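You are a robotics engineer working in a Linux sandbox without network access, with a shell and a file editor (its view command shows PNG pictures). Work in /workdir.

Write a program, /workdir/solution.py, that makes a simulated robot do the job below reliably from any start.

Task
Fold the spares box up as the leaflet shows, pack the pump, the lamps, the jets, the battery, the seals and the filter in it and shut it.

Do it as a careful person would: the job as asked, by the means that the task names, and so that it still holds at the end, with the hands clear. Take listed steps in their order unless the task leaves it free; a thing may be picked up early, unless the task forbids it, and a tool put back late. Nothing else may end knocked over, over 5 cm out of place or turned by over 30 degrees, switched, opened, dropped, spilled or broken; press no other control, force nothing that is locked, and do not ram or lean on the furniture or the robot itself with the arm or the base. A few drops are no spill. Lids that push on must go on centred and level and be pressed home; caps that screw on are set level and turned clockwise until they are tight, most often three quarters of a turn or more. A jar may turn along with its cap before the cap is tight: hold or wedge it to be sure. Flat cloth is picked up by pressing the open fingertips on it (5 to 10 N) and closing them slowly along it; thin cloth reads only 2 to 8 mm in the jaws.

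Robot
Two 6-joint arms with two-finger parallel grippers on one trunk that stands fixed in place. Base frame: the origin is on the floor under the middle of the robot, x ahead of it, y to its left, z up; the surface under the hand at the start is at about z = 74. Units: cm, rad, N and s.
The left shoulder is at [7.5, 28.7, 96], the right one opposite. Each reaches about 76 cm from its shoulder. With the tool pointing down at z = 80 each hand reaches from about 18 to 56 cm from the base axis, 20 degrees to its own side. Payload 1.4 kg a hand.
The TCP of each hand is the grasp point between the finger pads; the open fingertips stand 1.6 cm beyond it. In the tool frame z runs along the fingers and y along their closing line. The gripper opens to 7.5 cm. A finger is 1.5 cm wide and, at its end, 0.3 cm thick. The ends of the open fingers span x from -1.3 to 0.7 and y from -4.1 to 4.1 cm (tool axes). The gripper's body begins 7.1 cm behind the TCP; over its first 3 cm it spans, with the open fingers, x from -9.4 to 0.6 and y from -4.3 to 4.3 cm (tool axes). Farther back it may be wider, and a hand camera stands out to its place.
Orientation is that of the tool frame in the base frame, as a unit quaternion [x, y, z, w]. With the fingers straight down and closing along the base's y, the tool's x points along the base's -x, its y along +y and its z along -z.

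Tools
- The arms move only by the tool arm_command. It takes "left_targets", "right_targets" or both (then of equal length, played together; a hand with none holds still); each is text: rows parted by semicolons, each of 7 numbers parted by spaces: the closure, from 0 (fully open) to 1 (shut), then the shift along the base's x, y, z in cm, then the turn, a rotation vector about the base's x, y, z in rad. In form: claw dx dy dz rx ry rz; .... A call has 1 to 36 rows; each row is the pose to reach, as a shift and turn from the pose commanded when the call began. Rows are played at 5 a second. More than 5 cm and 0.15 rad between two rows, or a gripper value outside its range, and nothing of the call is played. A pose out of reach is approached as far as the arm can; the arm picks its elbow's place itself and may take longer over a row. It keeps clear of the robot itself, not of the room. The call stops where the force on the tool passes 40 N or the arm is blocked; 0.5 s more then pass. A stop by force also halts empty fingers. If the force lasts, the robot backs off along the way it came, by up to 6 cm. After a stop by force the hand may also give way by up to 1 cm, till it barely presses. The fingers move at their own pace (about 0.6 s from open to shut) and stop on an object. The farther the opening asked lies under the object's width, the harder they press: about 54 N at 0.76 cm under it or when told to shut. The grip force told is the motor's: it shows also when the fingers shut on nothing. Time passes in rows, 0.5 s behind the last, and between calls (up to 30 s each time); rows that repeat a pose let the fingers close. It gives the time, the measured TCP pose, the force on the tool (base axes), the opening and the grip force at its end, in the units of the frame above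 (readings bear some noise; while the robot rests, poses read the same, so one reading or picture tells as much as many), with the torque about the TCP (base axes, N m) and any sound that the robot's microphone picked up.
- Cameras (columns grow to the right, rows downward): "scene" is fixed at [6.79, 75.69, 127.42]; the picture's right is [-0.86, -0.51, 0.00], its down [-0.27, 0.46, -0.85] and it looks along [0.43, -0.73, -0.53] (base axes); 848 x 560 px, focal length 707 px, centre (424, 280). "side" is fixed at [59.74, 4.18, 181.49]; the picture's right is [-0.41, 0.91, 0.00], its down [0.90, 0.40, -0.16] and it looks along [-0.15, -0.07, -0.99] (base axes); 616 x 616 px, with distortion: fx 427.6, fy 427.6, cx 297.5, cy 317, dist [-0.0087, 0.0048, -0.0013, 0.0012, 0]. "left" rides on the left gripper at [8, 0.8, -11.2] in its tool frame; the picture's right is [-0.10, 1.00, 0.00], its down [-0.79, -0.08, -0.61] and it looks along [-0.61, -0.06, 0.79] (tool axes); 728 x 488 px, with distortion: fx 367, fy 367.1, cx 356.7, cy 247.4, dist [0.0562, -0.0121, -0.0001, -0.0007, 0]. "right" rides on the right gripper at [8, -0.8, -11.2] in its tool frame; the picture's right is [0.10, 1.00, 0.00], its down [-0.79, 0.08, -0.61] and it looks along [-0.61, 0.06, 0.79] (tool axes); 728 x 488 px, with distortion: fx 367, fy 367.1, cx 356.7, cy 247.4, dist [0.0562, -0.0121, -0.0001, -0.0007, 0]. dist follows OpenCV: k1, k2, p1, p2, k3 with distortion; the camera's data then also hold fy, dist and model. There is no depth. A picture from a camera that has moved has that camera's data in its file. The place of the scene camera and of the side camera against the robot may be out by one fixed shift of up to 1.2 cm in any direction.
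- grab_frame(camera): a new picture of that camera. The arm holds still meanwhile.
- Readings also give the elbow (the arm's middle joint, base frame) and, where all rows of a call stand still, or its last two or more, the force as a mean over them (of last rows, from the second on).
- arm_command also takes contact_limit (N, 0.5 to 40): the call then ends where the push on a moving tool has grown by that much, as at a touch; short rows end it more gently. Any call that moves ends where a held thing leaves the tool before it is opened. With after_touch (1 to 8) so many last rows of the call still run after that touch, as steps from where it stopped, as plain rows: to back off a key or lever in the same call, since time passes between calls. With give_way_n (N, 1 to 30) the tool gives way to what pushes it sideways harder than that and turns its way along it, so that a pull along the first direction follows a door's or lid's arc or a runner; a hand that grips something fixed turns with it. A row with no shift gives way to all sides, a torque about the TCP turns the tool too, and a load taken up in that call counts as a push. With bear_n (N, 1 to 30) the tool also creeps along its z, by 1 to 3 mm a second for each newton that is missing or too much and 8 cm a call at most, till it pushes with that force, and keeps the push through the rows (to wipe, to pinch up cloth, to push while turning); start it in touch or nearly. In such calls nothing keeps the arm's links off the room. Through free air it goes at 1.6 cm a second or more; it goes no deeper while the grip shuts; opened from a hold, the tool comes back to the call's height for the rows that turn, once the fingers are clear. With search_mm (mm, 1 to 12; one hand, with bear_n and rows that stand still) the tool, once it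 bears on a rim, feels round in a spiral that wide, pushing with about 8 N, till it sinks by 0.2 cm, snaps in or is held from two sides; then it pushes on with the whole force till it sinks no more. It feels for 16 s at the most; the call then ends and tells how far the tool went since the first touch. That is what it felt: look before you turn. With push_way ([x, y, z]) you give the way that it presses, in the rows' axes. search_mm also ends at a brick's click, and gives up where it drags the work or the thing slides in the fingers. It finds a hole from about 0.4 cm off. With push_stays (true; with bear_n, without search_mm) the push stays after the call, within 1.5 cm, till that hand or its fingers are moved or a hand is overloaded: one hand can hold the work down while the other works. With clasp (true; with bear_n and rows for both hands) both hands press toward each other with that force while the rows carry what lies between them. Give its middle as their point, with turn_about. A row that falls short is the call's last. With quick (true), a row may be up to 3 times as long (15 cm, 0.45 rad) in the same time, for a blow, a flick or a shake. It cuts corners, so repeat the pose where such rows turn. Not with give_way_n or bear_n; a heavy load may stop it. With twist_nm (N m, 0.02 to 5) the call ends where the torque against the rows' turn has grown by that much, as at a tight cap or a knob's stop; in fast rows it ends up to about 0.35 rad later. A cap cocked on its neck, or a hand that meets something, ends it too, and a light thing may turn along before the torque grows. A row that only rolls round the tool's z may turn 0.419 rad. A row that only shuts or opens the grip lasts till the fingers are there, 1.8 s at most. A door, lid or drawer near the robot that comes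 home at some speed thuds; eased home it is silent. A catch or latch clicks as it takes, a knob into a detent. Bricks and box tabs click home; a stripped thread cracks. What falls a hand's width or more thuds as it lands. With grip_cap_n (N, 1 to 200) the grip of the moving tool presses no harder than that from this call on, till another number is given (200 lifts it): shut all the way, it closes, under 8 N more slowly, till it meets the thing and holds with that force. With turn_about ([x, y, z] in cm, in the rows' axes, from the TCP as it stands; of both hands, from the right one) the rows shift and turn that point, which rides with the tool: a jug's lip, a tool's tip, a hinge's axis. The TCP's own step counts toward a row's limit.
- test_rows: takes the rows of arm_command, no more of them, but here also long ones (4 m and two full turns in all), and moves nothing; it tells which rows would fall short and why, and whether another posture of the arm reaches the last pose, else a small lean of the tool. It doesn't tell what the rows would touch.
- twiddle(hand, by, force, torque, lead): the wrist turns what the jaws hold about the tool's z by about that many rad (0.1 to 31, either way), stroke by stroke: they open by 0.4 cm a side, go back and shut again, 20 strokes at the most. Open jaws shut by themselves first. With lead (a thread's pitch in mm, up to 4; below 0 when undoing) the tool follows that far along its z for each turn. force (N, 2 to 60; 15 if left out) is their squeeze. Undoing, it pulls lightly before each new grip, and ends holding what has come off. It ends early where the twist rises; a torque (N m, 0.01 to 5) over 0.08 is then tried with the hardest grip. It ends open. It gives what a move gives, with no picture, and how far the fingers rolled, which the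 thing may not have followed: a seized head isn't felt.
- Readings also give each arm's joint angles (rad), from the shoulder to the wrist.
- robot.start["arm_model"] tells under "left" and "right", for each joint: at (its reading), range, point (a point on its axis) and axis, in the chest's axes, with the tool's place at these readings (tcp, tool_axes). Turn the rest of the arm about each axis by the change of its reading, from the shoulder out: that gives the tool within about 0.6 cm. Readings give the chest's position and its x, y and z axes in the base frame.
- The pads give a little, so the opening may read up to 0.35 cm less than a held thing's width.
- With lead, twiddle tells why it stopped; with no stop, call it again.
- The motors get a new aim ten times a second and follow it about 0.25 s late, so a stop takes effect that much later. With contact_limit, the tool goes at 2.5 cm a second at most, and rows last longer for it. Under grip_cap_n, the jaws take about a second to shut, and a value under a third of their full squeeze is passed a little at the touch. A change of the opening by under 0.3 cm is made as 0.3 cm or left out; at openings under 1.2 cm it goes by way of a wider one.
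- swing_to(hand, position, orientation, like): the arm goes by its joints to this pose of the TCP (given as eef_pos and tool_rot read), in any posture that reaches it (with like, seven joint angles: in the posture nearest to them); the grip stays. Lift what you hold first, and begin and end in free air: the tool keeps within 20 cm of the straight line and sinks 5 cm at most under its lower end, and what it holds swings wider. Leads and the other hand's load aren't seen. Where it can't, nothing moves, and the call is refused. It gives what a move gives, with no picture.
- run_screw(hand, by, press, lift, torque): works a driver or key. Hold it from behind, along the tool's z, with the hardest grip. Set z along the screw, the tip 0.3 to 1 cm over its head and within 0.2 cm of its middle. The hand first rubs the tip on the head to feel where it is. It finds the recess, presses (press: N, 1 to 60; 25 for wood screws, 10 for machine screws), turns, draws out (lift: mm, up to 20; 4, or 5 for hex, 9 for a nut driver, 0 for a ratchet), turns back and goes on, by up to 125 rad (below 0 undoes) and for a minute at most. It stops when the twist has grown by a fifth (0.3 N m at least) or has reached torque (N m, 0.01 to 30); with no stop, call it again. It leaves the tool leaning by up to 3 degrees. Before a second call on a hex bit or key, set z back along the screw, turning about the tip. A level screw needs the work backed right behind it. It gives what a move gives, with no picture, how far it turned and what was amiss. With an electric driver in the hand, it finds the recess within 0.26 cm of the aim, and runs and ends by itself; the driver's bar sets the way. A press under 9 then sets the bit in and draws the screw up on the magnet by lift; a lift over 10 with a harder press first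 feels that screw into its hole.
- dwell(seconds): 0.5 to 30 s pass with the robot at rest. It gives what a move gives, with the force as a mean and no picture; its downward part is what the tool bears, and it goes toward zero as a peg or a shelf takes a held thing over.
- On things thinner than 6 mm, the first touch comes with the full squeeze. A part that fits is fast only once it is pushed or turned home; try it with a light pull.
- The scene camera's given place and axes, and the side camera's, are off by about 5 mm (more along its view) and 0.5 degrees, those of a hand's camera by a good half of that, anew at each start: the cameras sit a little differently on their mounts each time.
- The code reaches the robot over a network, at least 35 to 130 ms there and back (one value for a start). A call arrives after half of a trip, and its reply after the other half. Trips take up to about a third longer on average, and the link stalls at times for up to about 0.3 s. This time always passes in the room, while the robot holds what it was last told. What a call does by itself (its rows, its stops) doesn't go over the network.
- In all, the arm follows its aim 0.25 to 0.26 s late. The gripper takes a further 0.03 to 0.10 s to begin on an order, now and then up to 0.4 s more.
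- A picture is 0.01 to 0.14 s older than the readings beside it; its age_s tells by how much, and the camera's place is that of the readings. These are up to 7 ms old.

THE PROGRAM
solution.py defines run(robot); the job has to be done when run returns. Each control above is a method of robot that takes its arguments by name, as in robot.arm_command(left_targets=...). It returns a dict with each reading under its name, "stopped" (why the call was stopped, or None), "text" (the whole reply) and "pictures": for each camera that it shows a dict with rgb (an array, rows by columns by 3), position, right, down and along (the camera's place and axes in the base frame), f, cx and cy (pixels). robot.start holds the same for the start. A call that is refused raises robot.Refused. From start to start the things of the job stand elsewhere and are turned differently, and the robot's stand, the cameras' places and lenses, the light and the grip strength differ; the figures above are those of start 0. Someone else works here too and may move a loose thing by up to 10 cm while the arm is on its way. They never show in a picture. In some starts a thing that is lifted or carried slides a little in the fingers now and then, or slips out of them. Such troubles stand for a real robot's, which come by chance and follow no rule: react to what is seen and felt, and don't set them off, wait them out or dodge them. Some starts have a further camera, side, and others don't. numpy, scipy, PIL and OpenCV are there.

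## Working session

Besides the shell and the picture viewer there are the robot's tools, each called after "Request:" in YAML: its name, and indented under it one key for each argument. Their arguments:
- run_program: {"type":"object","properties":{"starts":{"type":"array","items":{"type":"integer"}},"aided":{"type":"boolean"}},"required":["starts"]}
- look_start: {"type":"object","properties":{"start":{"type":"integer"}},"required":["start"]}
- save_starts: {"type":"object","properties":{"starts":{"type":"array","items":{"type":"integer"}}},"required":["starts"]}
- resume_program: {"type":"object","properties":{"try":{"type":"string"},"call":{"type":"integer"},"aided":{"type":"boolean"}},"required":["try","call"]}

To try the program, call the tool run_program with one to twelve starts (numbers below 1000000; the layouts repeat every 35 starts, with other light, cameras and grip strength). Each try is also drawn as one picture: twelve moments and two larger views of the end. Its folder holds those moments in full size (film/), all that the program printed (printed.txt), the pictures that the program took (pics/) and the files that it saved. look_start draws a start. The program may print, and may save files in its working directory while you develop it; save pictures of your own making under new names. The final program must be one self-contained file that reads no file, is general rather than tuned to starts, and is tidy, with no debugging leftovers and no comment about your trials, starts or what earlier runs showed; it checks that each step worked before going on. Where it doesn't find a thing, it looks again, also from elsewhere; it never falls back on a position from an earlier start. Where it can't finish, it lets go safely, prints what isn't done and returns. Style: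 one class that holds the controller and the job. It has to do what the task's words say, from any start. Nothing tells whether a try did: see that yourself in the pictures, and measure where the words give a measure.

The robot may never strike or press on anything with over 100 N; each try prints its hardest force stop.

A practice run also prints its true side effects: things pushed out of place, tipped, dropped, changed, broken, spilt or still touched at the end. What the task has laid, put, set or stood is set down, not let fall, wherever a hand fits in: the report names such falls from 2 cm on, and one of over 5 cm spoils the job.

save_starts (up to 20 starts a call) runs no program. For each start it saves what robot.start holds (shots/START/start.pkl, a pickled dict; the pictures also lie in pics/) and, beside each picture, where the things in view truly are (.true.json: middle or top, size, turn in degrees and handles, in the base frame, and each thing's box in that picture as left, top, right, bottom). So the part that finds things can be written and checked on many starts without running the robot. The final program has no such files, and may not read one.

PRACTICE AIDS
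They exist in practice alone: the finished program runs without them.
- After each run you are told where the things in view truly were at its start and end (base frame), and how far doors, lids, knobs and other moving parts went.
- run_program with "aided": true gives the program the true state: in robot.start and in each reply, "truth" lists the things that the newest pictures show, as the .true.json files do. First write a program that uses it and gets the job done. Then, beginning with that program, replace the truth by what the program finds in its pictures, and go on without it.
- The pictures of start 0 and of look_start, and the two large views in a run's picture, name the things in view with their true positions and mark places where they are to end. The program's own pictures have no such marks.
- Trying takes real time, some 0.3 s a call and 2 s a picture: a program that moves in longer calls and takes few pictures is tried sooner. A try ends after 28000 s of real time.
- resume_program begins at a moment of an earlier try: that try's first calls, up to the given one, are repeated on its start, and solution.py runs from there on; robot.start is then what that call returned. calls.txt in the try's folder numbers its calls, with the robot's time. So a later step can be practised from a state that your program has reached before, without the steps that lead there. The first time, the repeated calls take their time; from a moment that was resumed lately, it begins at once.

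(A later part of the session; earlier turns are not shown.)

Request:
run_program:
  starts: [175,176,177,178,179,180,181,182,184,185,187]

```text
start 175: the program ran to its end; ended at 1149 s after 706 calls; force stops 0; side effects: none; picture: runs/141_start175/film.png
truly, at the start (base frame, cm): spares box middle [48.6, -3.1, 74.1], turned 12.0 degrees; pump middle [38.9, 40.3, 75.0], turned -166.0 degrees; spares box inside top [48.6, -2.9, 74.3], turned 12.0 degrees; lamps middle [66.6, 22.5, 74.8], turned -5.0 degrees; jets middle [44.0, 34.9, 74.9], turned -174.0 degrees; battery middle [47.0, -28.8, 75.0], turned 62.0 degrees; seals middle [31.8, -30.3, 74.8], turned -78.0 degrees; filter middle [57.1, -44.1, 75.0], turned -160.0 degrees; spares box left side middle [36.1, -5.8, 74.1], turned to 0.0 degrees (shut 90.0, open 0.0); spares box left front ear middle [38.4, -16.3, 74.1], turned to -0.0 degrees (shut 90.0, open 0.0); spares box left back ear middle [33.8, 4.7, 74.1], turned to 0.0 degrees (shut 90.0, open 0.0); spares box front wall middle [50.9, -13.6, 74.1], turned to -0.0 degrees (shut 90.0, open 0.0); spares box wall top middle [51.6, -16.6, 74.1], turned to -0.0 degrees (shut 90.0, open 0.0); spares box inner wall middle [52.2, -19.4, 74.1], turned to -0.0 degrees (shut 90.0, open 0.0); spares box back wall middle [46.3, 7.5, 74.1], turned to -0.0 degrees (shut 90.0, open 0.0); spares box lid flap middle [41.9, 27.2, 74.1], turned to 0.0 degrees (shut 90.0, open 0.0)
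truly, at the end (base frame, cm): spares box middle [39.3, -0.5, 74.1], turned -4.0 degrees; pump middle [35.0, 4.8, 75.3], turned -4.0 degrees; spares box inside top [39.3, -0.4, 74.3], turned -4.0 degrees; lamps middle [40.9, 3.7, 75.1], turned -94.0 degrees; jets middle [45.9, 3.0, 75.2], turned 86.0 degrees; battery middle [33.9, -2.6, 75.3], turned 86.0 degrees; seals middle [39.7, -3.4, 75.1], turned -94.0 degrees; filter middle [45.1, -4.1, 75.3], turned -94.0 degrees; spares box wall top middle [38.7, -8.4, 79.5], turned to 87.8 degrees (shut 90.0, open 0.0); spares box left front ear middle [31.5, -7.8, 76.8], turned to 89.6 degrees (shut 90.0, open 0.0); spares box left back ear middle [32.7, 7.8, 76.8], turned to 89.5 degrees (shut 90.0, open 0.0); spares box front wall middle [38.7, -8.7, 76.8], turned to 89.5 degrees (shut 90.0, open 0.0); spares box inner wall middle [38.8, -8.0, 76.9], turned to 91.4 degrees (shut 90.0, open 0.0); spares box lid flap middle [38.8, -7.5, 76.6], turned to 85.0 degrees (shut 90.0, open 0.0); spares box back wall middle [39.9, 7.7, 76.8], turned to 87.7 degrees (shut 90.0, open 0.0); spares box right front ear middle [45.9, -8.9, 76.8], turned to 89.6 degrees (shut 90.0, open 0.0)
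truly, parts that move: spares box left side turns from 90 (shut) to 0 (open) degrees: 0 at the start, 0 to 143.2 on the way, 89.7 at the end; spares box left front ear turns from 90 (shut) to 0 (open) degrees: -0 at the start, -15.3 to 152.1 on the way, 89.6 at the end; spares box left back ear turns from 90 (shut) to 0 (open) degrees: 0 at the start, -15.8 to 152.6 on the way, 89.5 at the end; spares box front wall turns from 90 (shut) to 0 (open) degrees: -0 at the start, -0 to 90.5 on the way, 89.5 at the end; spares box wall top turns from 90 (shut) to 0 (open) degrees: -0 at the start, -0.2 to 97.3 on the way, 87.8 at the end; spares box inner wall turns from 90 (shut) to 0 (open) degrees: -0 at the start, -0.3 to 100.3 on the way, 91.4 at the end; spares box back wall turns from 90 (shut) to 0 (open) degrees: -0 at the start, -1.5 to 90.5 on the way, 87.7 at the end; spares box lid flap turns from 90 (shut) to 0 (open) degrees: 0 at the start, -0.1 to 127.9 on the way, 85 at the end
The box is folded, packed and shut.

start 176: the program ran to its end; ended at 335 s after 202 calls; force stops 1, the hardest at 40 N; side effects: none; picture: runs/141_start176/film.png
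truly, at the start (base frame, cm): spares box middle [43.8, -1.6, 74.1], turned -2.0 degrees; pump middle [28.2, 37.2, 75.0], turned -70.0 degrees; spares box inside top [43.8, -1.4, 74.3], turned -2.0 degrees; lamps middle [46.8, 40.8, 74.8], turned -29.0 degrees; jets middle [59.1, 39.3, 74.9], turned 72.0 degrees; battery middle [61.9, -29.0, 75.0], turned 51.0 degrees; seals middle [38.8, -30.8, 74.8], turned 42.0 degrees; filter middle [52.6, -46.6, 75.0], turned -42.0 degrees; spares box left lid wing middle [32.9, 20.3, 74.1], turned to 0.0 degrees (shut 90.0, open 0.0); spares box lid middle [44.6, 19.5, 74.1], turned to 0.0 degrees (shut 90.0, open 0.0); spares box left back ear middle [31.4, 9.7, 74.1], turned to 0.0 degrees (shut 90.0, open 0.0); spares box back wall middle [44.2, 9.2, 74.1], turned to -0.0 degrees (shut 90.0, open 0.0); spares box lid flap middle [45.0, 29.4, 74.1], turned to 0.0 degrees (shut 90.0, open 0.0); spares box right lid wing middle [56.4, 19.4, 74.1], turned to 0.0 degrees (shut 90.0, open 0.0); spares box left side middle [31.0, -1.1, 74.1], turned to 0.0 degrees (shut 90.0, open 0.0); spares box right back ear middle [57.0, 8.6, 74.1], turned to 0.0 degrees (shut 90.0, open 0.0)
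truly, at the end (base frame, cm): spares box middle [46.3, 3.0, 74.1], turned 0.0 degrees; pump middle [28.6, 41.9, 75.0], turned -151.0 degrees; spares box inside top [46.3, 3.2, 74.3], turned 0.0 degrees; lamps middle [46.8, 40.8, 74.8], turned -29.0 degrees; jets middle [59.1, 39.3, 74.9], turned 72.0 degrees; battery middle [61.9, -29.0, 75.0], turned 51.0 degrees; seals middle [38.8, -30.8, 74.8], turned 42.0 degrees; filter middle [52.6, -46.6, 75.0], turned -42.0 degrees; spares box left lid wing middle [34.6, 24.5, 74.2], turned to 0.5 degrees (shut 90.0, open 0.0); spares box left back ear middle [34.9, 13.8, 76.4], turned to 0.1 degrees (shut 90.0, open 0.0); spares box lid flap middle [46.4, 34.0, 74.2], turned to 0.5 degrees (shut 90.0, open 0.0); spares box lid middle [46.4, 24.1, 74.2], turned to -0.1 degrees (shut 90.0, open 0.0); spares box left front ear middle [34.8, -7.7, 76.4], turned to -1.0 degrees (shut 90.0, open 0.0); spares box back wall middle [46.4, 13.8, 74.2], turned to 0.1 degrees (shut 90.0, open 0.0); spares box inner wall middle [46.3, -13.8, 74.3], turned to 0.7 degrees (shut 90.0, open 0.0); spares box left side middle [34.8, 3.0, 76.4], turned to 59.3 degrees (shut 90.0, open 0.0)
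truly, parts that move: spares box left lid wing turns from 90 (shut) to 0 (open) degrees: 0 at the start, 0 to 0.5 on the way, 0.5 at the end; spares box lid turns from 90 (shut) to 0 (open) degrees: 0 at the start, -0.1 to 0.5 on the way, -0.1 at the end; spares box left back ear turns from 90 (shut) to 0 (open) degrees: 0 at the start, 0 to 0.1 on the way, 0.1 at the end; spares box back wall turns from 90 (shut) to 0 (open) degrees: -0 at the start, -1.6 to 0.3 on the way, 0.1 at the end; spares box lid flap turns from 90 (shut) to 0 (open) degrees: 0 at the start, -0.1 to 0.6 on the way, 0.5 at the end; spares box right lid wing turns from 90 (shut) to 0 (open) degrees: 0 at the start, 0 to 0.1 on the way, 0.1 at the end; spares box left side turns from 90 (shut) to 0 (open) degrees: 0 at the start, 0 to 106.5 on the way, 59.3 at the end; spares box right back ear turns from 90 (shut) to 0 (open) degrees: 0 at the start, -27.8 to 0.1 on the way, -12.4 at the end
Once more, since the right hand can't reach a wall.
Stopped: the right hand can't reach a wall. Not done: the left side; the left front ear; the front wall with its top and the inner wall; the right back ear; the left back ear; the right wing; the left wing; the lid's flap; the back wall; packing the pump; packing the lamps; packing the jets; packing the battery; packing the seals; packing the filter; seeing that all is packed; shutting the lid.

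start 177: the program ran to its end; ended at 1253 s after 760 calls; force stops 3, the hardest at 40 N; side effects: none; picture: runs/141_start177/film.png
truly, at the start (base frame, cm): spares box middle [43.8, -3.7, 74.1], turned 0.0 degrees; pump middle [40.6, 38.2, 75.0], turned 5.0 degrees; spares box inside top [43.8, -3.6, 74.3], turned 0.0 degrees; lamps middle [55.5, 42.6, 74.8], turned -56.0 degrees; jets middle [56.5, 31.5, 74.9], turned 2.0 degrees; battery middle [28.3, -22.7, 75.0], turned -9.0 degrees; seals middle [66.7, -32.0, 74.8], turned -116.0 degrees; filter middle [39.8, -29.4, 75.0], turned 48.0 degrees; spares box left lid wing middle [32.1, 17.8, 74.1], turned to 0.0 degrees (shut 90.0, open 0.0); spares box lid middle [43.9, 17.4, 74.1], turned to 0.0 degrees (shut 90.0, open 0.0); spares box lid flap middle [43.9, 27.2, 74.1], turned to 0.0 degrees (shut 90.0, open 0.0); spares box left back ear middle [31.0, 7.1, 74.1], turned to 0.0 degrees (shut 90.0, open 0.0); spares box back wall middle [43.8, 7.1, 74.1], turned to -0.0 degrees (shut 90.0, open 0.0); spares box right lid wing middle [55.6, 17.7, 74.1], turned to 0.0 degrees (shut 90.0, open 0.0); spares box left side middle [31.0, -3.7, 74.1], turned to 0.0 degrees (shut 90.0, open 0.0); spares box right back ear middle [56.6, 7.0, 74.1], turned to 0.0 degrees (shut 90.0, open 0.0)
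truly, at the end (base frame, cm): spares box middle [39.9, 0.0, 74.1], turned -5.0 degrees; pump middle [35.8, 4.8, 75.3], turned 175.0 degrees; spares box inside top [39.9, 0.1, 74.3], turned -5.0 degrees; lamps middle [42.0, 3.2, 75.1], turned 85.0 degrees; jets middle [46.8, 3.2, 75.2], turned -95.0 degrees; battery middle [34.4, -2.4, 75.3], turned 85.0 degrees; filter middle [45.4, -4.5, 75.3], turned 84.0 degrees; spares box wall top middle [39.2, -7.9, 79.5], turned to 84.0 degrees (shut 90.0, open 0.0); spares box left back ear middle [33.4, 8.4, 76.8], turned to 89.5 degrees (shut 90.0, open 0.0); spares box left front ear middle [32.0, -7.2, 76.8], turned to 89.6 degrees (shut 90.0, open 0.0); spares box front wall middle [39.2, -8.2, 76.8], turned to 89.5 degrees (shut 90.0, open 0.0); spares box inner wall middle [39.3, -7.5, 76.9], turned to 95.1 degrees (shut 90.0, open 0.0); spares box back wall middle [40.6, 8.2, 76.8], turned to 87.7 degrees (shut 90.0, open 0.0); spares box lid flap middle [39.3, -7.0, 76.6], turned to 85.1 degrees (shut 90.0, open 0.0); spares box right front ear middle [46.4, -8.5, 76.8], turned to 89.6 degrees (shut 90.0, open 0.0); spares box right back ear middle [47.8, 7.1, 76.8], turned to 89.5 degrees (shut 90.0, open 0.0)
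truly, parts that move: spares box left lid wing turns from 90 (shut) to 0 (open) degrees: 0 at the start, 0 to 148.7 on the way, 88.1 at the end; spares box lid turns from 90 (shut) to 0 (open) degrees: 0 at the start, -0.4 to 94.7 on the way, 94.7 at the end; spares box lid flap turns from 90 (shut) to 0 (open) degrees: 0 at the start, 0 to 117.5 on the way, 85.1 at the end; spares box left back ear turns from 90 (shut) to 0 (open) degrees: 0 at the start, -17.2 to 152.1 on the way, 89.5 at the end; spares box back wall turns from 90 (shut) to 0 (open) degrees: -0 at the start, -1.4 to 90.5 on the way, 87.7 at the end; spares box right lid wing turns from 90 (shut) to 0 (open) degrees: 0 at the start, 0 to 152.9 on the way, 89.4 at the end; spares box left side turns from 90 (shut) to 0 (open) degrees: 0 at the start, 0 to 143.8 on the way, 89.7 at the end; spares box right back ear turns from 90 (shut) to 0 (open) degrees: 0 at the start, -30.7 to 150.3 on the way, 89.5 at the end
The box is folded, packed and shut.

start 178: the program ran to its end; ended at 1230 s after 732 calls; force stops 0; side effects: none; picture: runs/141_start178/film.png
truly, at the start (base frame, cm): spares box middle [43.2, 12.3, 74.1], turned 1.0 degrees; pump middle [71.0, 42.9, 75.0], turned -44.0 degrees; spares box inside top [43.2, 12.5, 74.3], turned 1.0 degrees; lamps middle [43.8, 57.4, 74.8], turned 38.0 degrees; jets middle [60.2, 52.0, 74.9], turned -36.0 degrees; battery middle [39.5, -32.0, 75.0], turned 125.0 degrees; seals middle [36.9, -20.9, 74.8], turned 42.0 degrees; filter middle [50.5, -15.8, 75.0], turned -66.0 degrees; spares box lid flap middle [42.6, 43.3, 74.1], turned to 0.0 degrees (shut 90.0, open 0.0); spares box left lid wing middle [31.0, 33.5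, 74.1], turned to 0.0 degrees (shut 90.0, open 0.0); spares box lid middle [42.8, 33.4, 74.1], turned to 0.0 degrees (shut 90.0, open 0.0); spares box left back ear middle [30.2, 22.8, 74.1], turned to 0.0 degrees (shut 90.0, open 0.0); spares box right lid wing middle [54.5, 34.0, 74.1], turned to 0.0 degrees (shut 90.0, open 0.0)
truly, at the end (base frame, cm): spares box middle [39.3, -0.2, 74.1], turned -5.0 degrees; pump middle [35.2, 4.7, 75.3], turned 175.0 degrees; spares box inside top [39.3, 0.0, 74.3], turned -5.0 degrees; lamps middle [41.4, 3.4, 75.1], turned -95.0 degrees; jets middle [46.1, 3.1, 75.2], turned -93.0 degrees; battery middle [33.7, -2.4, 75.3], turned -94.0 degrees; spares box wall top middle [38.6, -8.0, 79.5], turned to 85.4 degrees (shut 90.0, open 0.0); spares box left front ear middle [31.4, -7.4, 76.8], turned to 89.6 degrees (shut 90.0, open 0.0); spares box left back ear middle [32.7, 8.2, 76.8], turned to 89.5 degrees (shut 90.0, open 0.0); spares box front wall middle [38.6, -8.4, 76.8], turned to 89.5 degrees (shut 90.0, open 0.0); spares box inner wall middle [38.6, -7.7, 76.9], turned to 93.8 degrees (shut 90.0, open 0.0); spares box lid flap middle [38.7, -7.2, 76.6], turned to 85.1 degrees (shut 90.0, open 0.0); spares box back wall middle [40.0, 8.0, 76.8], turned to 87.7 degrees (shut 90.0, open 0.0); spares box right back ear middle [47.1, 7.0, 76.8], turned to 89.5 degrees (shut 90.0, open 0.0); spares box left lid wing middle [29.6, 1.1, 77.1], turned to 88.1 degrees (shut 90.0, open 0.0); spares box lid middle [39.3, 0.5, 79.1], turned to 94.7 degrees (shut 90.0, open 0.0)
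truly, parts that move: spares box lid flap turns from 90 (shut) to 0 (open) degrees: 0 at the start, 0 to 124.1 on the way, 85.1 at the end; spares box left lid wing turns from 90 (shut) to 0 (open) degrees: 0 at the start, 0 to 147.2 on the way, 88.1 at the end; spares box lid turns from 90 (shut) to 0 (open) degrees: 0 at the start, -0.5 to 94.8 on the way, 94.7 at the end; spares box left back ear turns from 90 (shut) to 0 (open) degrees: 0 at the start, -14.3 to 152.8 on the way, 89.5 at the end; spares box right lid wing turns from 90 (shut) to 0 (open) degrees: 0 at the start, 0 to 150.8 on the way, 88.5 at the end; spares box back wall turns from 90 (shut) to 0 (open) degrees: -0 at the start, -1.5 to 90.5 on the way, 87.7 at the end; spares box left side turns from 90 (shut) to 0 (open) degrees: 0 at the start, 0 to 142.8 on the way, 89.8 at the end; spares box right back ear turns from 90 (shut) to 0 (open) degrees: 0 at the start, -26.6 to 151.7 on the way, 89.5 at the end
Once more, since the pump can't be made out.
The box is folded, packed and shut.

start 179: the program ran to its end; ended at 1230 s after 742 calls; force stops 0; side effects: none; picture: runs/141_start179/film.png
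truly, at the start (base frame, cm): spares box middle [47.5, 1.5, 74.1], turned -35.0 degrees; pump middle [36.8, 29.2, 75.0], turned -128.0 degrees; spares box inside top [47.6, 1.6, 74.3], turned -35.0 degrees; lamps middle [52.3, 40.0, 74.8], turned 10.0 degrees; jets middle [70.5, 52.1, 74.9], turned -178.0 degrees; battery middle [48.9, -38.0, 75.0], turned -58.0 degrees; seals middle [35.1, -21.3, 74.8], turned -89.0 degrees; filter middle [50.6, -28.8, 75.0], turned 84.0 degrees; spares box left back ear middle [43.1, 17.6, 74.1], turned to 0.0 degrees (shut 90.0, open 0.0); spares box left side middle [37.0, 8.7, 74.1], turned to 0.0 degrees (shut 90.0, open 0.0); spares box left lid wing middle [50.0, 25.8, 74.1], turned to 0.0 degrees (shut 90.0, open 0.0); spares box left front ear middle [30.9, -0.2, 74.1], turned to -0.0 degrees (shut 90.0, open 0.0); spares box back wall middle [53.7, 10.4, 74.1], turned to -0.0 degrees (shut 90.0, open 0.0); spares box lid middle [59.5, 18.9, 74.1], turned to 0.0 degrees (shut 90.0, open 0.0); spares box front wall middle [41.4, -7.5, 74.1], turned to -0.0 degrees (shut 90.0, open 0.0); spares box wall top middle [39.7, -9.9, 74.1], turned to -0.0 degrees (shut 90.0, open 0.0)
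truly, at the end (base frame, cm): spares box middle [39.1, -0.3, 74.1], turned -4.0 degrees; spares box inside top [39.1, -0.1, 74.3], turned -4.0 degrees; lamps middle [41.0, 3.4, 75.1], turned -93.0 degrees; jets middle [46.2, 1.8, 75.2], turned 87.0 degrees; seals middle [39.5, -3.7, 75.1], turned -94.0 degrees; filter middle [44.6, -4.0, 75.3], turned 86.0 degrees; spares box wall top middle [38.6, -8.1, 79.5], turned to 84.7 degrees (shut 90.0, open 0.0); spares box left front ear middle [31.4, -7.6, 76.8], turned to 89.6 degrees (shut 90.0, open 0.0); spares box left back ear middle [32.5, 8.1, 76.8], turned to 89.5 degrees (shut 90.0, open 0.0); spares box front wall middle [38.5, -8.5, 76.8], turned to 89.5 degrees (shut 90.0, open 0.0); spares box inner wall middle [38.6, -7.7, 76.9], turned to 94.5 degrees (shut 90.0, open 0.0); spares box lid flap middle [38.6, -7.3, 76.6], turned to 85.1 degrees (shut 90.0, open 0.0); spares box back wall middle [39.7, 8.0, 76.8], turned to 87.7 degrees (shut 90.0, open 0.0); spares box right back ear middle [46.9, 7.0, 76.8], turned to 89.5 degrees (shut 90.0, open 0.0); spares box left lid wing middle [29.4, 0.9, 77.1], turned to 88.1 degrees (shut 90.0, open 0.0); spares box lid middle [39.2, 0.4, 79.1], turned to 94.7 degrees (shut 90.0, open 0.0)
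truly, parts that move: spares box left back ear turns from 90 (shut) to 0 (open) degrees: 0 at the start, -16.9 to 152.4 on the way, 89.5 at the end; spares box left side turns from 90 (shut) to 0 (open) degrees: 0 at the start, 0 to 143.6 on the way, 89.7 at the end; spares box left lid wing turns from 90 (shut) to 0 (open) degrees: 0 at the start, 0 to 148.7 on the way, 88.1 at the end; spares box left front ear turns from 90 (shut) to 0 (open) degrees: -0 at the start, -16.7 to 152 on the way, 89.6 at the end; spares box back wall turns from 90 (shut) to 0 (open) degrees: -0 at the start, -2.3 to 90.5 on the way, 87.7 at the end; spares box lid turns from 90 (shut) to 0 (open) degrees: 0 at the start, -2.2 to 94.7 on the way, 94.7 at the end; spares box front wall turns from 90 (shut) to 0 (open) degrees: -0 at the start, -0 to 90.5 on the way, 89.5 at the end; spares box wall top turns from 90 (shut) to 0 (open) degrees: -0 at the start, -0.2 to 98.1 on the way, 84.7 at the end
The box is folded, packed and shut.

start 180: the program ran to its end; ended at 1225 s after 724 calls; force stops 1, the hardest at 40 N; side effects: none; picture: runs/141_start180/film.png
truly, at the start (base frame, cm): spares box middle [53.3, 1.2, 74.1], turned 17.0 degrees; pump middle [41.5, 40.4, 75.0], turned -34.0 degrees; spares box inside top [53.2, 1.4, 74.3], turned 17.0 degrees; lamps middle [68.2, 32.3, 74.8], turned -108.0 degrees; jets middle [29.6, 23.7, 74.9], turned -93.0 degrees; battery middle [57.2, -28.2, 75.0], turned 148.0 degrees; seals middle [53.6, -40.5, 74.8], turned -74.0 degrees; filter middle [70.4, -23.6, 75.0], turned -177.0 degrees; spares box left lid wing middle [35.8, 18.3, 74.1], turned to 0.0 degrees (shut 90.0, open 0.0); spares box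 left back ear middle [37.9, 7.8, 74.1], turned to 0.0 degrees (shut 90.0, open 0.0); spares box left side middle [41.0, -2.5, 74.1], turned to 0.0 degrees (shut 90.0, open 0.0); spares box lid middle [47.1, 21.4, 74.1], turned to 0.0 degrees (shut 90.0, open 0.0); spares box back wall middle [50.1, 11.6, 74.1], turned to -0.0 degrees (shut 90.0, open 0.0); spares box lid flap middle [44.2, 30.9, 74.1], turned to 0.0 degrees (shut 90.0, open 0.0); spares box left front ear middle [44.1, -12.8, 74.1], turned to -0.0 degrees (shut 90.0, open 0.0); spares box right lid wing middle [58.3, 25.2, 74.1], turned to 0.0 degrees (shut 90.0, open 0.0)
truly, at the end (base frame, cm): spares box middle [39.6, -0.7, 74.1], turned -4.0 degrees; spares box inside top [39.7, -0.5, 74.3], turned -4.0 degrees; lamps middle [42.2, 2.9, 75.1], turned -95.0 degrees; jets middle [47.0, 2.1, 75.2], turned 87.0 degrees; battery middle [34.4, -2.1, 75.3], turned -94.0 degrees; seals middle [39.7, -4.3, 75.1], turned -93.0 degrees; filter middle [45.8, -2.5, 76.3], turned -98.0 degrees; spares box wall top middle [39.1, -8.5, 79.5], turned to 87.9 degrees (shut 90.0, open 0.0); spares box left back ear middle [32.9, 7.6, 76.8], turned to 89.5 degrees (shut 90.0, open 0.0); spares box left front ear middle [31.9, -8.1, 76.8], turned to 89.6 degrees (shut 90.0, open 0.0); spares box front wall middle [39.1, -8.9, 76.8], turned to 89.5 degrees (shut 90.0, open 0.0); spares box inner wall middle [39.2, -8.2, 76.9], turned to 91.4 degrees (shut 90.0, open 0.0); spares box back wall middle [40.2, 7.5, 76.8], turned to 87.8 degrees (shut 90.0, open 0.0); spares box lid flap middle [39.2, -7.7, 76.6], turned to 85.1 degrees (shut 90.0, open 0.0); spares box right front ear middle [46.3, -9.0, 76.8], turned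 to 89.6 degrees (shut 90.0, open 0.0); spares box right back ear middle [47.3, 6.7, 76.8], turned to 89.5 degrees (shut 90.0, open 0.0)
truly, parts that move: spares box left lid wing turns from 90 (shut) to 0 (open) degrees: 0 at the start, 0 to 144.9 on the way, 88.1 at the end; spares box left back ear turns from 90 (shut) to 0 (open) degrees: 0 at the start, -13.5 to 152.4 on the way, 89.5 at the end; spares box left side turns from 90 (shut) to 0 (open) degrees: 0 at the start, 0 to 142.4 on the way, 89.7 at the end; spares box lid turns from 90 (shut) to 0 (open) degrees: 0 at the start, -0.5 to 94.7 on the way, 94.7 at the end; spares box back wall turns from 90 (shut) to 0 (open) degrees: -0 at the start, -2.6 to 90.5 on the way, 87.8 at the end; spares box lid flap turns from 90 (shut) to 0 (open) degrees: 0 at the start, -0.1 to 119.2 on the way, 85.1 at the end; spares box left front ear turns from 90 (shut) to 0 (open) degrees: -0 at the start, -13.3 to 152.3 on the way, 89.6 at the end; spares box right lid wing turns from 90 (shut) to 0 (open) degrees: 0 at the start, 0 to 153.2 on the way, 90 at the end
Once more, since the box doesn't stay in its place.
The box is folded, packed and shut.

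start 181: the program ran to its end; ended at 1297 s after 770 calls; force stops 0; side effects: none; picture: runs/141_start181/film.png
truly, at the start (base frame, cm): spares box middle [45.8, -2.4, 74.1], turned 33.0 degrees; pump middle [34.6, 44.2, 75.0], turned 47.0 degrees; spares box inside top [45.7, -2.2, 74.3], turned 33.0 degrees; lamps middle [47.3, 34.5, 74.8], turned 33.0 degrees; jets middle [42.8, 42.2, 74.9], turned 107.0 degrees; battery middle [43.3, -37.3, 75.0], turned 143.0 degrees; seals middle [64.4, -37.7, 74.8], turned 180.0 degrees; filter middle [64.2, -21.8, 75.0], turned 54.0 degrees; spares box lid middle [34.2, 15.3, 74.1], turned to -0.0 degrees (shut 90.0, open 0.0); spares box left lid wing middle [24.2, 9.1, 74.1], turned to 0.0 degrees (shut 90.0, open 0.0); spares box lid flap middle [28.9, 23.5, 74.1], turned to 0.0 degrees (shut 90.0, open 0.0); spares box back wall middle [39.9, 6.7, 74.1], turned to -0.0 degrees (shut 90.0, open 0.0); spares box left back ear middle [29.2, -0.4, 74.1], turned to 0.0 degrees (shut 90.0, open 0.0); spares box right lid wing middle [43.9, 22.0, 74.1], turned to 0.0 degrees (shut 90.0, open 0.0); spares box right back ear middle [50.6, 13.6, 74.1], turned to 0.0 degrees (shut 90.0, open 0.0); spares box left side middle [35.1, -9.4, 74.1], turned to 0.0 degrees (shut 90.0, open 0.0)
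truly, at the end (base frame, cm): spares box middle [39.5, -0.5, 74.1], turned -5.0 degrees; spares box inside top [39.6, -0.3, 74.3], turned -5.0 degrees; lamps middle [41.4, 3.6, 75.1], turned -94.0 degrees; battery middle [34.0, -2.4, 75.3], turned -94.0 degrees; seals middle [39.8, -2.6, 75.1], turned -94.0 degrees; filter middle [45.3, -4.0, 75.3], turned 86.0 degrees; spares box wall top middle [38.9, -8.3, 79.5], turned to 84.2 degrees (shut 90.0, open 0.0); spares box left back ear middle [33.0, 7.9, 76.8], turned to 89.5 degrees (shut 90.0, open 0.0); spares box left front ear middle [31.7, -7.7, 76.8], turned to 89.6 degrees (shut 90.0, open 0.0); spares box back wall middle [40.2, 7.8, 76.8], turned to 87.7 degrees (shut 90.0, open 0.0); spares box front wall middle [38.9, -8.6, 76.8], turned to 89.5 degrees (shut 90.0, open 0.0); spares box inner wall middle [39.0, -7.9, 76.9], turned to 95.0 degrees (shut 90.0, open 0.0); spares box lid flap middle [39.0, -7.5, 76.6], turned to 85.1 degrees (shut 90.0, open 0.0); spares box right front ear middle [46.1, -8.8, 76.8], turned to 89.6 degrees (shut 90.0, open 0.0); spares box right back ear middle [47.4, 6.8, 76.8], turned to 89.5 degrees (shut 90.0, open 0.0); spares box left lid wing middle [29.9, 0.8, 77.1], turned to 88.3 degrees (shut 90.0, open 0.0)
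truly, parts that move: spares box lid turns from 90 (shut) to 0 (open) degrees: -0 at the start, -0.6 to 94.8 on the way, 94.7 at the end; spares box left lid wing turns from 90 (shut) to 0 (open) degrees: 0 at the start, 0 to 149.2 on the way, 88.3 at the end; spares box lid flap turns from 90 (shut) to 0 (open) degrees: 0 at the start, -0.1 to 122.7 on the way, 85.1 at the end; spares box back wall turns from 90 (shut) to 0 (open) degrees: -0 at the start, -1.8 to 90.5 on the way, 87.7 at the end; spares box left back ear turns from 90 (shut) to 0 (open) degrees: 0 at the start, -14.2 to 152 on the way, 89.5 at the end; spares box right lid wing turns from 90 (shut) to 0 (open) degrees: 0 at the start, 0 to 150.9 on the way, 88.4 at the end; spares box right back ear turns from 90 (shut) to 0 (open) degrees: 0 at the start, -25.6 to 151.7 on the way, 89.5 at the end; spares box left side turns from 90 (shut) to 0 (open) degrees: 0 at the start, 0 to 142.8 on the way, 89.7 at the end
The box is folded, packed and shut.

start 182: the program ran to its end; ended at 1155 s after 681 calls; force stops 3, the hardest at 40 N; side effects: none; picture: runs/141_start182/film.png
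truly, at the start (base frame, cm): spares box middle [44.3, -2.1, 74.1], turned -2.0 degrees; pump middle [69.5, 34.5, 75.0], turned 91.0 degrees; spares box inside top [44.4, -2.0, 74.3], turned -2.0 degrees; lamps middle [42.2, 38.2, 74.8], turned -5.0 degrees; jets middle [31.4, 35.5, 74.9], turned 61.0 degrees; battery middle [64.8, -42.8, 75.0], turned 40.0 degrees; seals middle [53.4, -44.2, 74.8], turned 135.0 degrees; filter middle [45.1, -30.4, 75.0], turned 163.0 degrees; spares box left back ear middle [32.0, 9.1, 74.1], turned to 0.0 degrees (shut 90.0, open 0.0); spares box left lid wing middle [33.5, 19.8, 74.1], turned to 0.0 degrees (shut 90.0, open 0.0); spares box left side middle [31.5, -1.6, 74.1], turned to 0.0 degrees (shut 90.0, open 0.0); spares box back wall middle [44.8, 8.7, 74.1], turned to -0.0 degrees (shut 90.0, open 0.0); spares box lid middle [45.2, 19.0, 74.1], turned to 0.0 degrees (shut 90.0, open 0.0); spares box lid flap middle [45.6, 28.8, 74.1], turned to 0.0 degrees (shut 90.0, open 0.0); spares box left front ear middle [31.1, -12.4, 74.1], turned to -0.0 degrees (shut 90.0, open 0.0); spares box right lid wing middle [56.9, 18.8, 74.1], turned to 0.0 degrees (shut 90.0, open 0.0)
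truly, at the end (base frame, cm): spares box middle [40.1, -0.4, 74.1], turned -5.0 degrees; pump middle [35.8, 4.8, 75.3], turned -3.0 degrees; spares box inside top [40.1, -0.2, 74.3], turned -5.0 degrees; lamps middle [42.0, 3.4, 75.1], turned -94.0 degrees; battery middle [34.8, -2.2, 75.3], turned 85.0 degrees; seals middle [40.3, -3.5, 75.1], turned -95.0 degrees; filter middle [45.5, -4.1, 75.3], turned -95.0 degrees; spares box wall top middle [39.4, -8.2, 79.5], turned to 84.4 degrees (shut 90.0, open 0.0); spares box left front ear middle [32.2, -7.6, 76.8], turned to 89.6 degrees (shut 90.0, open 0.0); spares box front wall middle [39.4, -8.5, 76.8], turned to 89.5 degrees (shut 90.0, open 0.0); spares box left back ear middle [33.5, 8.0, 76.8], turned to 89.5 degrees (shut 90.0, open 0.0); spares box inner wall middle [39.5, -7.8, 76.9], turned to 94.8 degrees (shut 90.0, open 0.0); spares box lid flap middle [39.5, -7.3, 76.6], turned to 85.1 degrees (shut 90.0, open 0.0); spares box back wall middle [40.7, 7.9, 76.8], turned to 87.7 degrees (shut 90.0, open 0.0); spares box right back ear middle [47.9, 6.9, 76.8], turned to 89.5 degrees (shut 90.0, open 0.0); spares box lid middle [40.1, 0.3, 79.1], turned to 94.7 degrees (shut 90.0, open 0.0)
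truly, parts that move: spares box left back ear turns from 90 (shut) to 0 (open) degrees: 0 at the start, -20.5 to 152.4 on the way, 89.5 at the end; spares box left lid wing turns from 90 (shut) to 0 (open) degrees: 0 at the start, 0 to 148.7 on the way, 88.5 at the end; spares box left side turns from 90 (shut) to 0 (open) degrees: 0 at the start, 0 to 145 on the way, 89.7 at the end; spares box back wall turns from 90 (shut) to 0 (open) degrees: -0 at the start, -1.6 to 90.5 on the way, 87.7 at the end; spares box lid turns from 90 (shut) to 0 (open) degrees: 0 at the start, -0.7 to 94.7 on the way, 94.7 at the end; spares box lid flap turns from 90 (shut) to 0 (open) degrees: 0 at the start, -0.1 to 118 on the way, 85.1 at the end; spares box left front ear turns from 90 (shut) to 0 (open) degrees: -0 at the start, -20.2 to 151.5 on the way, 89.6 at the end; spares box right lid wing turns from 90 (shut) to 0 (open) degrees: 0 at the start, 0 to 153.2 on the way, 89.8 at the end
The box is folded, packed and shut.

start 184: the program ran to its end; ended at 1120 s after 692 calls; force stops 3, the hardest at 40 N; side effects: none; picture: runs/141_start184/film.png
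truly, at the start (base frame, cm): spares box middle [46.5, -9.6, 74.1], turned -31.0 degrees; pump middle [41.3, 30.5, 75.0], turned 97.0 degrees; spares box inside top [46.6, -9.5, 74.3], turned -31.0 degrees; lamps middle [38.7, 21.6, 74.8], turned -145.0 degrees; jets middle [39.6, 47.3, 74.9], turned -106.0 degrees; battery middle [57.8, -39.0, 75.0], turned 176.0 degrees; seals middle [36.3, -31.5, 74.8], turned 133.0 degrees; filter middle [46.5, -48.7, 75.0], turned -49.0 degrees; spares box left front ear middle [30.0, -12.4, 74.1], turned to -0.0 degrees (shut 90.0, open 0.0); spares box front wall middle [41.0, -19.0, 74.1], turned to -0.0 degrees (shut 90.0, open 0.0); spares box wall top middle [39.4, -21.5, 74.1], turned to -0.0 degrees (shut 90.0, open 0.0); spares box left side middle [35.5, -3.1, 74.1], turned to 0.0 degrees (shut 90.0, open 0.0); spares box inner wall middle [37.9, -24.1, 74.1], turned to -0.0 degrees (shut 90.0, open 0.0); spares box left back ear middle [41.0, 6.1, 74.1], turned to 0.0 degrees (shut 90.0, open 0.0); spares box left lid wing middle [47.3, 14.8, 74.1], turned to 0.0 degrees (shut 90.0, open 0.0); spares box right front ear middle [52.0, -25.4, 74.1], turned to -0.0 degrees (shut 90.0, open 0.0)
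truly, at the end (base frame, cm): spares box middle [39.8, -1.7, 74.1], turned -4.0 degrees; pump middle [35.2, 2.9, 75.3], turned -5.0 degrees; spares box inside top [39.8, -1.5, 74.3], turned -4.0 degrees; lamps middle [41.3, 2.7, 75.1], turned 86.0 degrees; jets middle [46.2, 2.0, 75.2], turned 85.0 degrees; battery middle [34.5, -3.6, 75.3], turned -95.0 degrees; seals middle [40.2, -5.0, 75.1], turned -95.0 degrees; filter middle [45.6, -5.2, 75.3], turned 85.0 degrees; spares box wall top middle [39.2, -9.5, 79.5], turned to 83.2 degrees (shut 90.0, open 0.0); spares box left front ear middle [32.0, -8.9, 76.8], turned to 89.6 degrees (shut 90.0, open 0.0); spares box front wall middle [39.2, -9.8, 76.8], turned to 89.5 degrees (shut 90.0, open 0.0); spares box inner wall middle [39.2, -9.1, 76.9], turned to 96.0 degrees (shut 90.0, open 0.0); spares box left back ear middle [33.2, 6.7, 76.8], turned to 89.5 degrees (shut 90.0, open 0.0); spares box lid flap middle [39.3, -8.7, 76.6], turned to 85.1 degrees (shut 90.0, open 0.0); spares box back wall middle [40.5, 6.6, 76.8], turned to 87.8 degrees (shut 90.0, open 0.0); spares box right front ear middle [46.4, -10.1, 76.8], turned to 89.6 degrees (shut 90.0, open 0.0)
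truly, parts that move: spares box left front ear turns from 90 (shut) to 0 (open) degrees: -0 at the start, -17.2 to 152.3 on the way, 89.6 at the end; spares box front wall turns from 90 (shut) to 0 (open) degrees: -0 at the start, -0 to 90.5 on the way, 89.5 at the end; spares box wall top turns from 90 (shut) to 0 (open) degrees: -0 at the start, -0.3 to 96.8 on the way, 83.2 at the end; spares box left side turns from 90 (shut) to 0 (open) degrees: 0 at the start, 0 to 143.9 on the way, 89.7 at the end; spares box inner wall turns from 90 (shut) to 0 (open) degrees: -0 at the start, -0.3 to 109.7 on the way, 96 at the end; spares box left back ear turns from 90 (shut) to 0 (open) degrees: 0 at the start, -17.5 to 152.3 on the way, 89.5 at the end; spares box left lid wing turns from 90 (shut) to 0 (open) degrees: 0 at the start, 0 to 148.2 on the way, 88.1 at the end; spares box right front ear turns from 90 (shut) to 0 (open) degrees: -0 at the start, -27.8 to 152.6 on the way, 89.6 at the end
The box is folded, packed and shut.

start 185: the program ran to its end; ended at 1183 s after 710 calls; force stops 1, the hardest at 40 N; side effects: none; picture: runs/141_start185/film.png
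truly, at the start (base frame, cm): spares box middle [34.9, 1.3, 74.1], turned -9.0 degrees; pump middle [64.8, 42.1, 75.0], turned -92.0 degrees; spares box inside top [34.9, 1.5, 74.3], turned -9.0 degrees; lamps middle [21.8, 36.0, 74.8], turned 100.0 degrees; jets middle [48.6, 41.2, 74.9], turned -56.0 degrees; battery middle [47.7, -23.5, 75.0], turned -49.0 degrees; seals middle [22.6, -26.4, 74.8], turned 124.0 degrees; filter middle [32.2, -39.1, 75.0], turned -131.0 degrees; spares box front wall middle [33.3, -9.4, 74.1], turned to -0.0 degrees (shut 90.0, open 0.0); spares box wall top middle [32.8, -12.3, 74.1], turned to -0.0 degrees (shut 90.0, open 0.0); spares box inner wall middle [32.4, -15.2, 74.1], turned to -0.0 degrees (shut 90.0, open 0.0); spares box left front ear middle [20.6, -7.4, 74.1], turned to -0.0 degrees (shut 90.0, open 0.0); spares box right front ear middle [45.9, -11.2, 74.1], turned to -0.0 degrees (shut 90.0, open 0.0); spares box left back ear middle [23.9, 13.9, 74.1], turned to 0.0 degrees (shut 90.0, open 0.0); spares box left side middle [22.2, 3.3, 74.1], turned to 0.0 degrees (shut 90.0, open 0.0); spares box left lid wing middle [26.5, 24.3, 74.1], turned to 0.0 degrees (shut 90.0, open 0.0)
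truly, at the end (base frame, cm): spares box middle [39.5, -0.4, 74.1], turned -4.0 degrees; pump middle [34.9, 4.7, 75.3], turned 176.0 degrees; spares box inside top [39.5, -0.2, 74.3], turned -4.0 degrees; lamps middle [41.1, 3.3, 75.1], turned 86.0 degrees; battery middle [34.2, -2.3, 75.3], turned 86.0 degrees; seals middle [39.8, -4.2, 75.1], turned -93.0 degrees; filter middle [45.1, -4.7, 75.3], turned -94.0 degrees; spares box wall top middle [39.0, -8.2, 79.5], turned to 86.0 degrees (shut 90.0, open 0.0); spares box left front ear middle [31.8, -7.7, 76.8], turned to 89.6 degrees (shut 90.0, open 0.0); spares box front wall middle [38.9, -8.6, 76.8], turned to 89.5 degrees (shut 90.0, open 0.0); spares box inner wall middle [39.0, -7.8, 76.9], turned to 93.2 degrees (shut 90.0, open 0.0); spares box left back ear middle [32.8, 7.9, 76.8], turned to 89.5 degrees (shut 90.0, open 0.0); spares box lid flap middle [39.0, -7.4, 76.6], turned to 85.1 degrees (shut 90.0, open 0.0); spares box back wall middle [40.1, 7.9, 76.8], turned to 87.7 degrees (shut 90.0, open 0.0); spares box right front ear middle [46.1, -8.7, 76.8], turned to 89.6 degrees (shut 90.0, open 0.0); spares box right back ear middle [47.2, 6.9, 76.8], turned to 89.5 degrees (shut 90.0, open 0.0)
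truly, parts that move: spares box front wall turns from 90 (shut) to 0 (open) degrees: -0 at the start, -0 to 90.5 on the way, 89.5 at the end; spares box wall top turns from 90 (shut) to 0 (open) degrees: -0 at the start, -0.3 to 97.3 on the way, 86 at the end; spares box inner wall turns from 90 (shut) to 0 (open) degrees: -0 at the start, -0.4 to 109.4 on the way, 93.2 at the end; spares box left front ear turns from 90 (shut) to 0 (open) degrees: -0 at the start, -17.3 to 152.4 on the way, 89.6 at the end; spares box right front ear turns from 90 (shut) to 0 (open) degrees: -0 at the start, -27.8 to 152.3 on the way, 89.6 at the end; spares box left back ear turns from 90 (shut) to 0 (open) degrees: 0 at the start, -17.6 to 152.2 on the way, 89.5 at the end; spares box left side turns from 90 (shut) to 0 (open) degrees: 0 at the start, 0 to 143.8 on the way, 89.7 at the end; spares box left lid wing turns from 90 (shut) to 0 (open) degrees: 0 at the start, 0 to 148.9 on the way, 88.4 at the end
The box is folded, packed and shut.

start 187: the program ran to its end; ended at 1166 s after 706 calls; force stops 1, the hardest at 40 N; side effects: none; picture: runs/141_start187/film.png
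truly, at the start (base frame, cm): spares box middle [49.8, 11.0, 74.1], turned 146.0 degrees; pump middle [32.4, 30.5, 75.0], turned -161.0 degrees; spares box inside top [49.7, 10.8, 74.3], turned 146.0 degrees; lamps middle [43.4, 38.9, 74.8], turned 114.0 degrees; jets middle [58.9, 39.9, 74.9], turned -109.0 degrees; battery middle [30.3, -27.4, 75.0], turned 12.0 degrees; seals middle [52.4, -27.1, 74.8], turned -141.0 degrees; filter middle [68.6, -27.0, 75.0], turned -96.0 degrees; spares box lid flap middle [32.4, -14.7, 74.1], turned to 0.0 degrees (shut 90.0, open 0.0); spares box right front ear middle [45.2, 27.0, 74.1], turned to -0.0 degrees (shut 90.0, open 0.0); spares box left lid wing middle [47.5, -13.4, 74.1], turned to 0.0 degrees (shut 90.0, open 0.0)
truly, at the end (base frame, cm): spares box middle [40.0, 1.1, 74.1], turned -176.0 degrees; pump middle [34.8, 4.3, 75.3], turned -175.0 degrees; spares box inside top [40.0, 1.0, 74.3], turned -176.0 degrees; lamps middle [41.0, 4.1, 75.1], turned 96.0 degrees; jets middle [46.0, 4.5, 75.2], turned -86.0 degrees; battery middle [34.9, -2.3, 75.3], turned 94.0 degrees; seals middle [41.0, -2.9, 75.1], turned -86.0 degrees; filter middle [46.1, -2.8, 75.3], turned 93.0 degrees; spares box wall top middle [39.5, 9.0, 79.5], turned to 84.5 degrees (shut 90.0, open 0.0); spares box right front ear middle [32.3, 8.5, 76.8], turned to 89.6 degrees (shut 90.0, open 0.0); spares box right back ear middle [33.3, -7.2, 76.8], turned to 89.5 degrees (shut 90.0, open 0.0); spares box front wall middle [39.5, 9.3, 76.8], turned to 89.5 degrees (shut 90.0, open 0.0); spares box inner wall middle [39.5, 8.6, 76.9], turned to 94.7 degrees (shut 90.0, open 0.0); spares box lid flap middle [39.6, 8.1, 76.6], turned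 to 85.1 degrees (shut 90.0, open 0.0); spares box back wall middle [40.6, -7.1, 76.8], turned to 87.7 degrees (shut 90.0, open 0.0); spares box left front ear middle [46.7, 9.4, 76.8], turned to 89.6 degrees (shut 90.0, open 0.0)
truly, parts that move: spares box lid flap turns from 90 (shut) to 0 (open) degrees: 0 at the start, -0.1 to 122.1 on the way, 85.1 at the end; spares box right front ear turns from 90 (shut) to 0 (open) degrees: -0 at the start, -20.3 to 151.5 on the way, 89.6 at the end; spares box left lid wing turns from 90 (shut) to 0 (open) degrees: 0 at the start, 0 to 150.1 on the way, 88.1 at the end; spares box right side turns from 90 (shut) to 0 (open) degrees: 0 at the start, 0 to 145.1 on the way, 89.7 at the end; spares box right back ear turns from 90 (shut) to 0 (open) degrees: 0 at the start, -20.6 to 153.4 on the way, 89.5 at the end; spares box lid turns from 90 (shut) to 0 (open) degrees: 0 at the start, -0.8 to 94.7 on the way, 94.7 at the end; spares box front wall turns from 90 (shut) to 0 (open) degrees: -0 at the start, -0 to 90.5 on the way, 89.5 at the end; spares box wall top turns from 90 (shut) to 0 (open) degrees: -0 at the start, -0 to 97.6 on the way, 84.5 at the end
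The box is folded, packed and shut.
```

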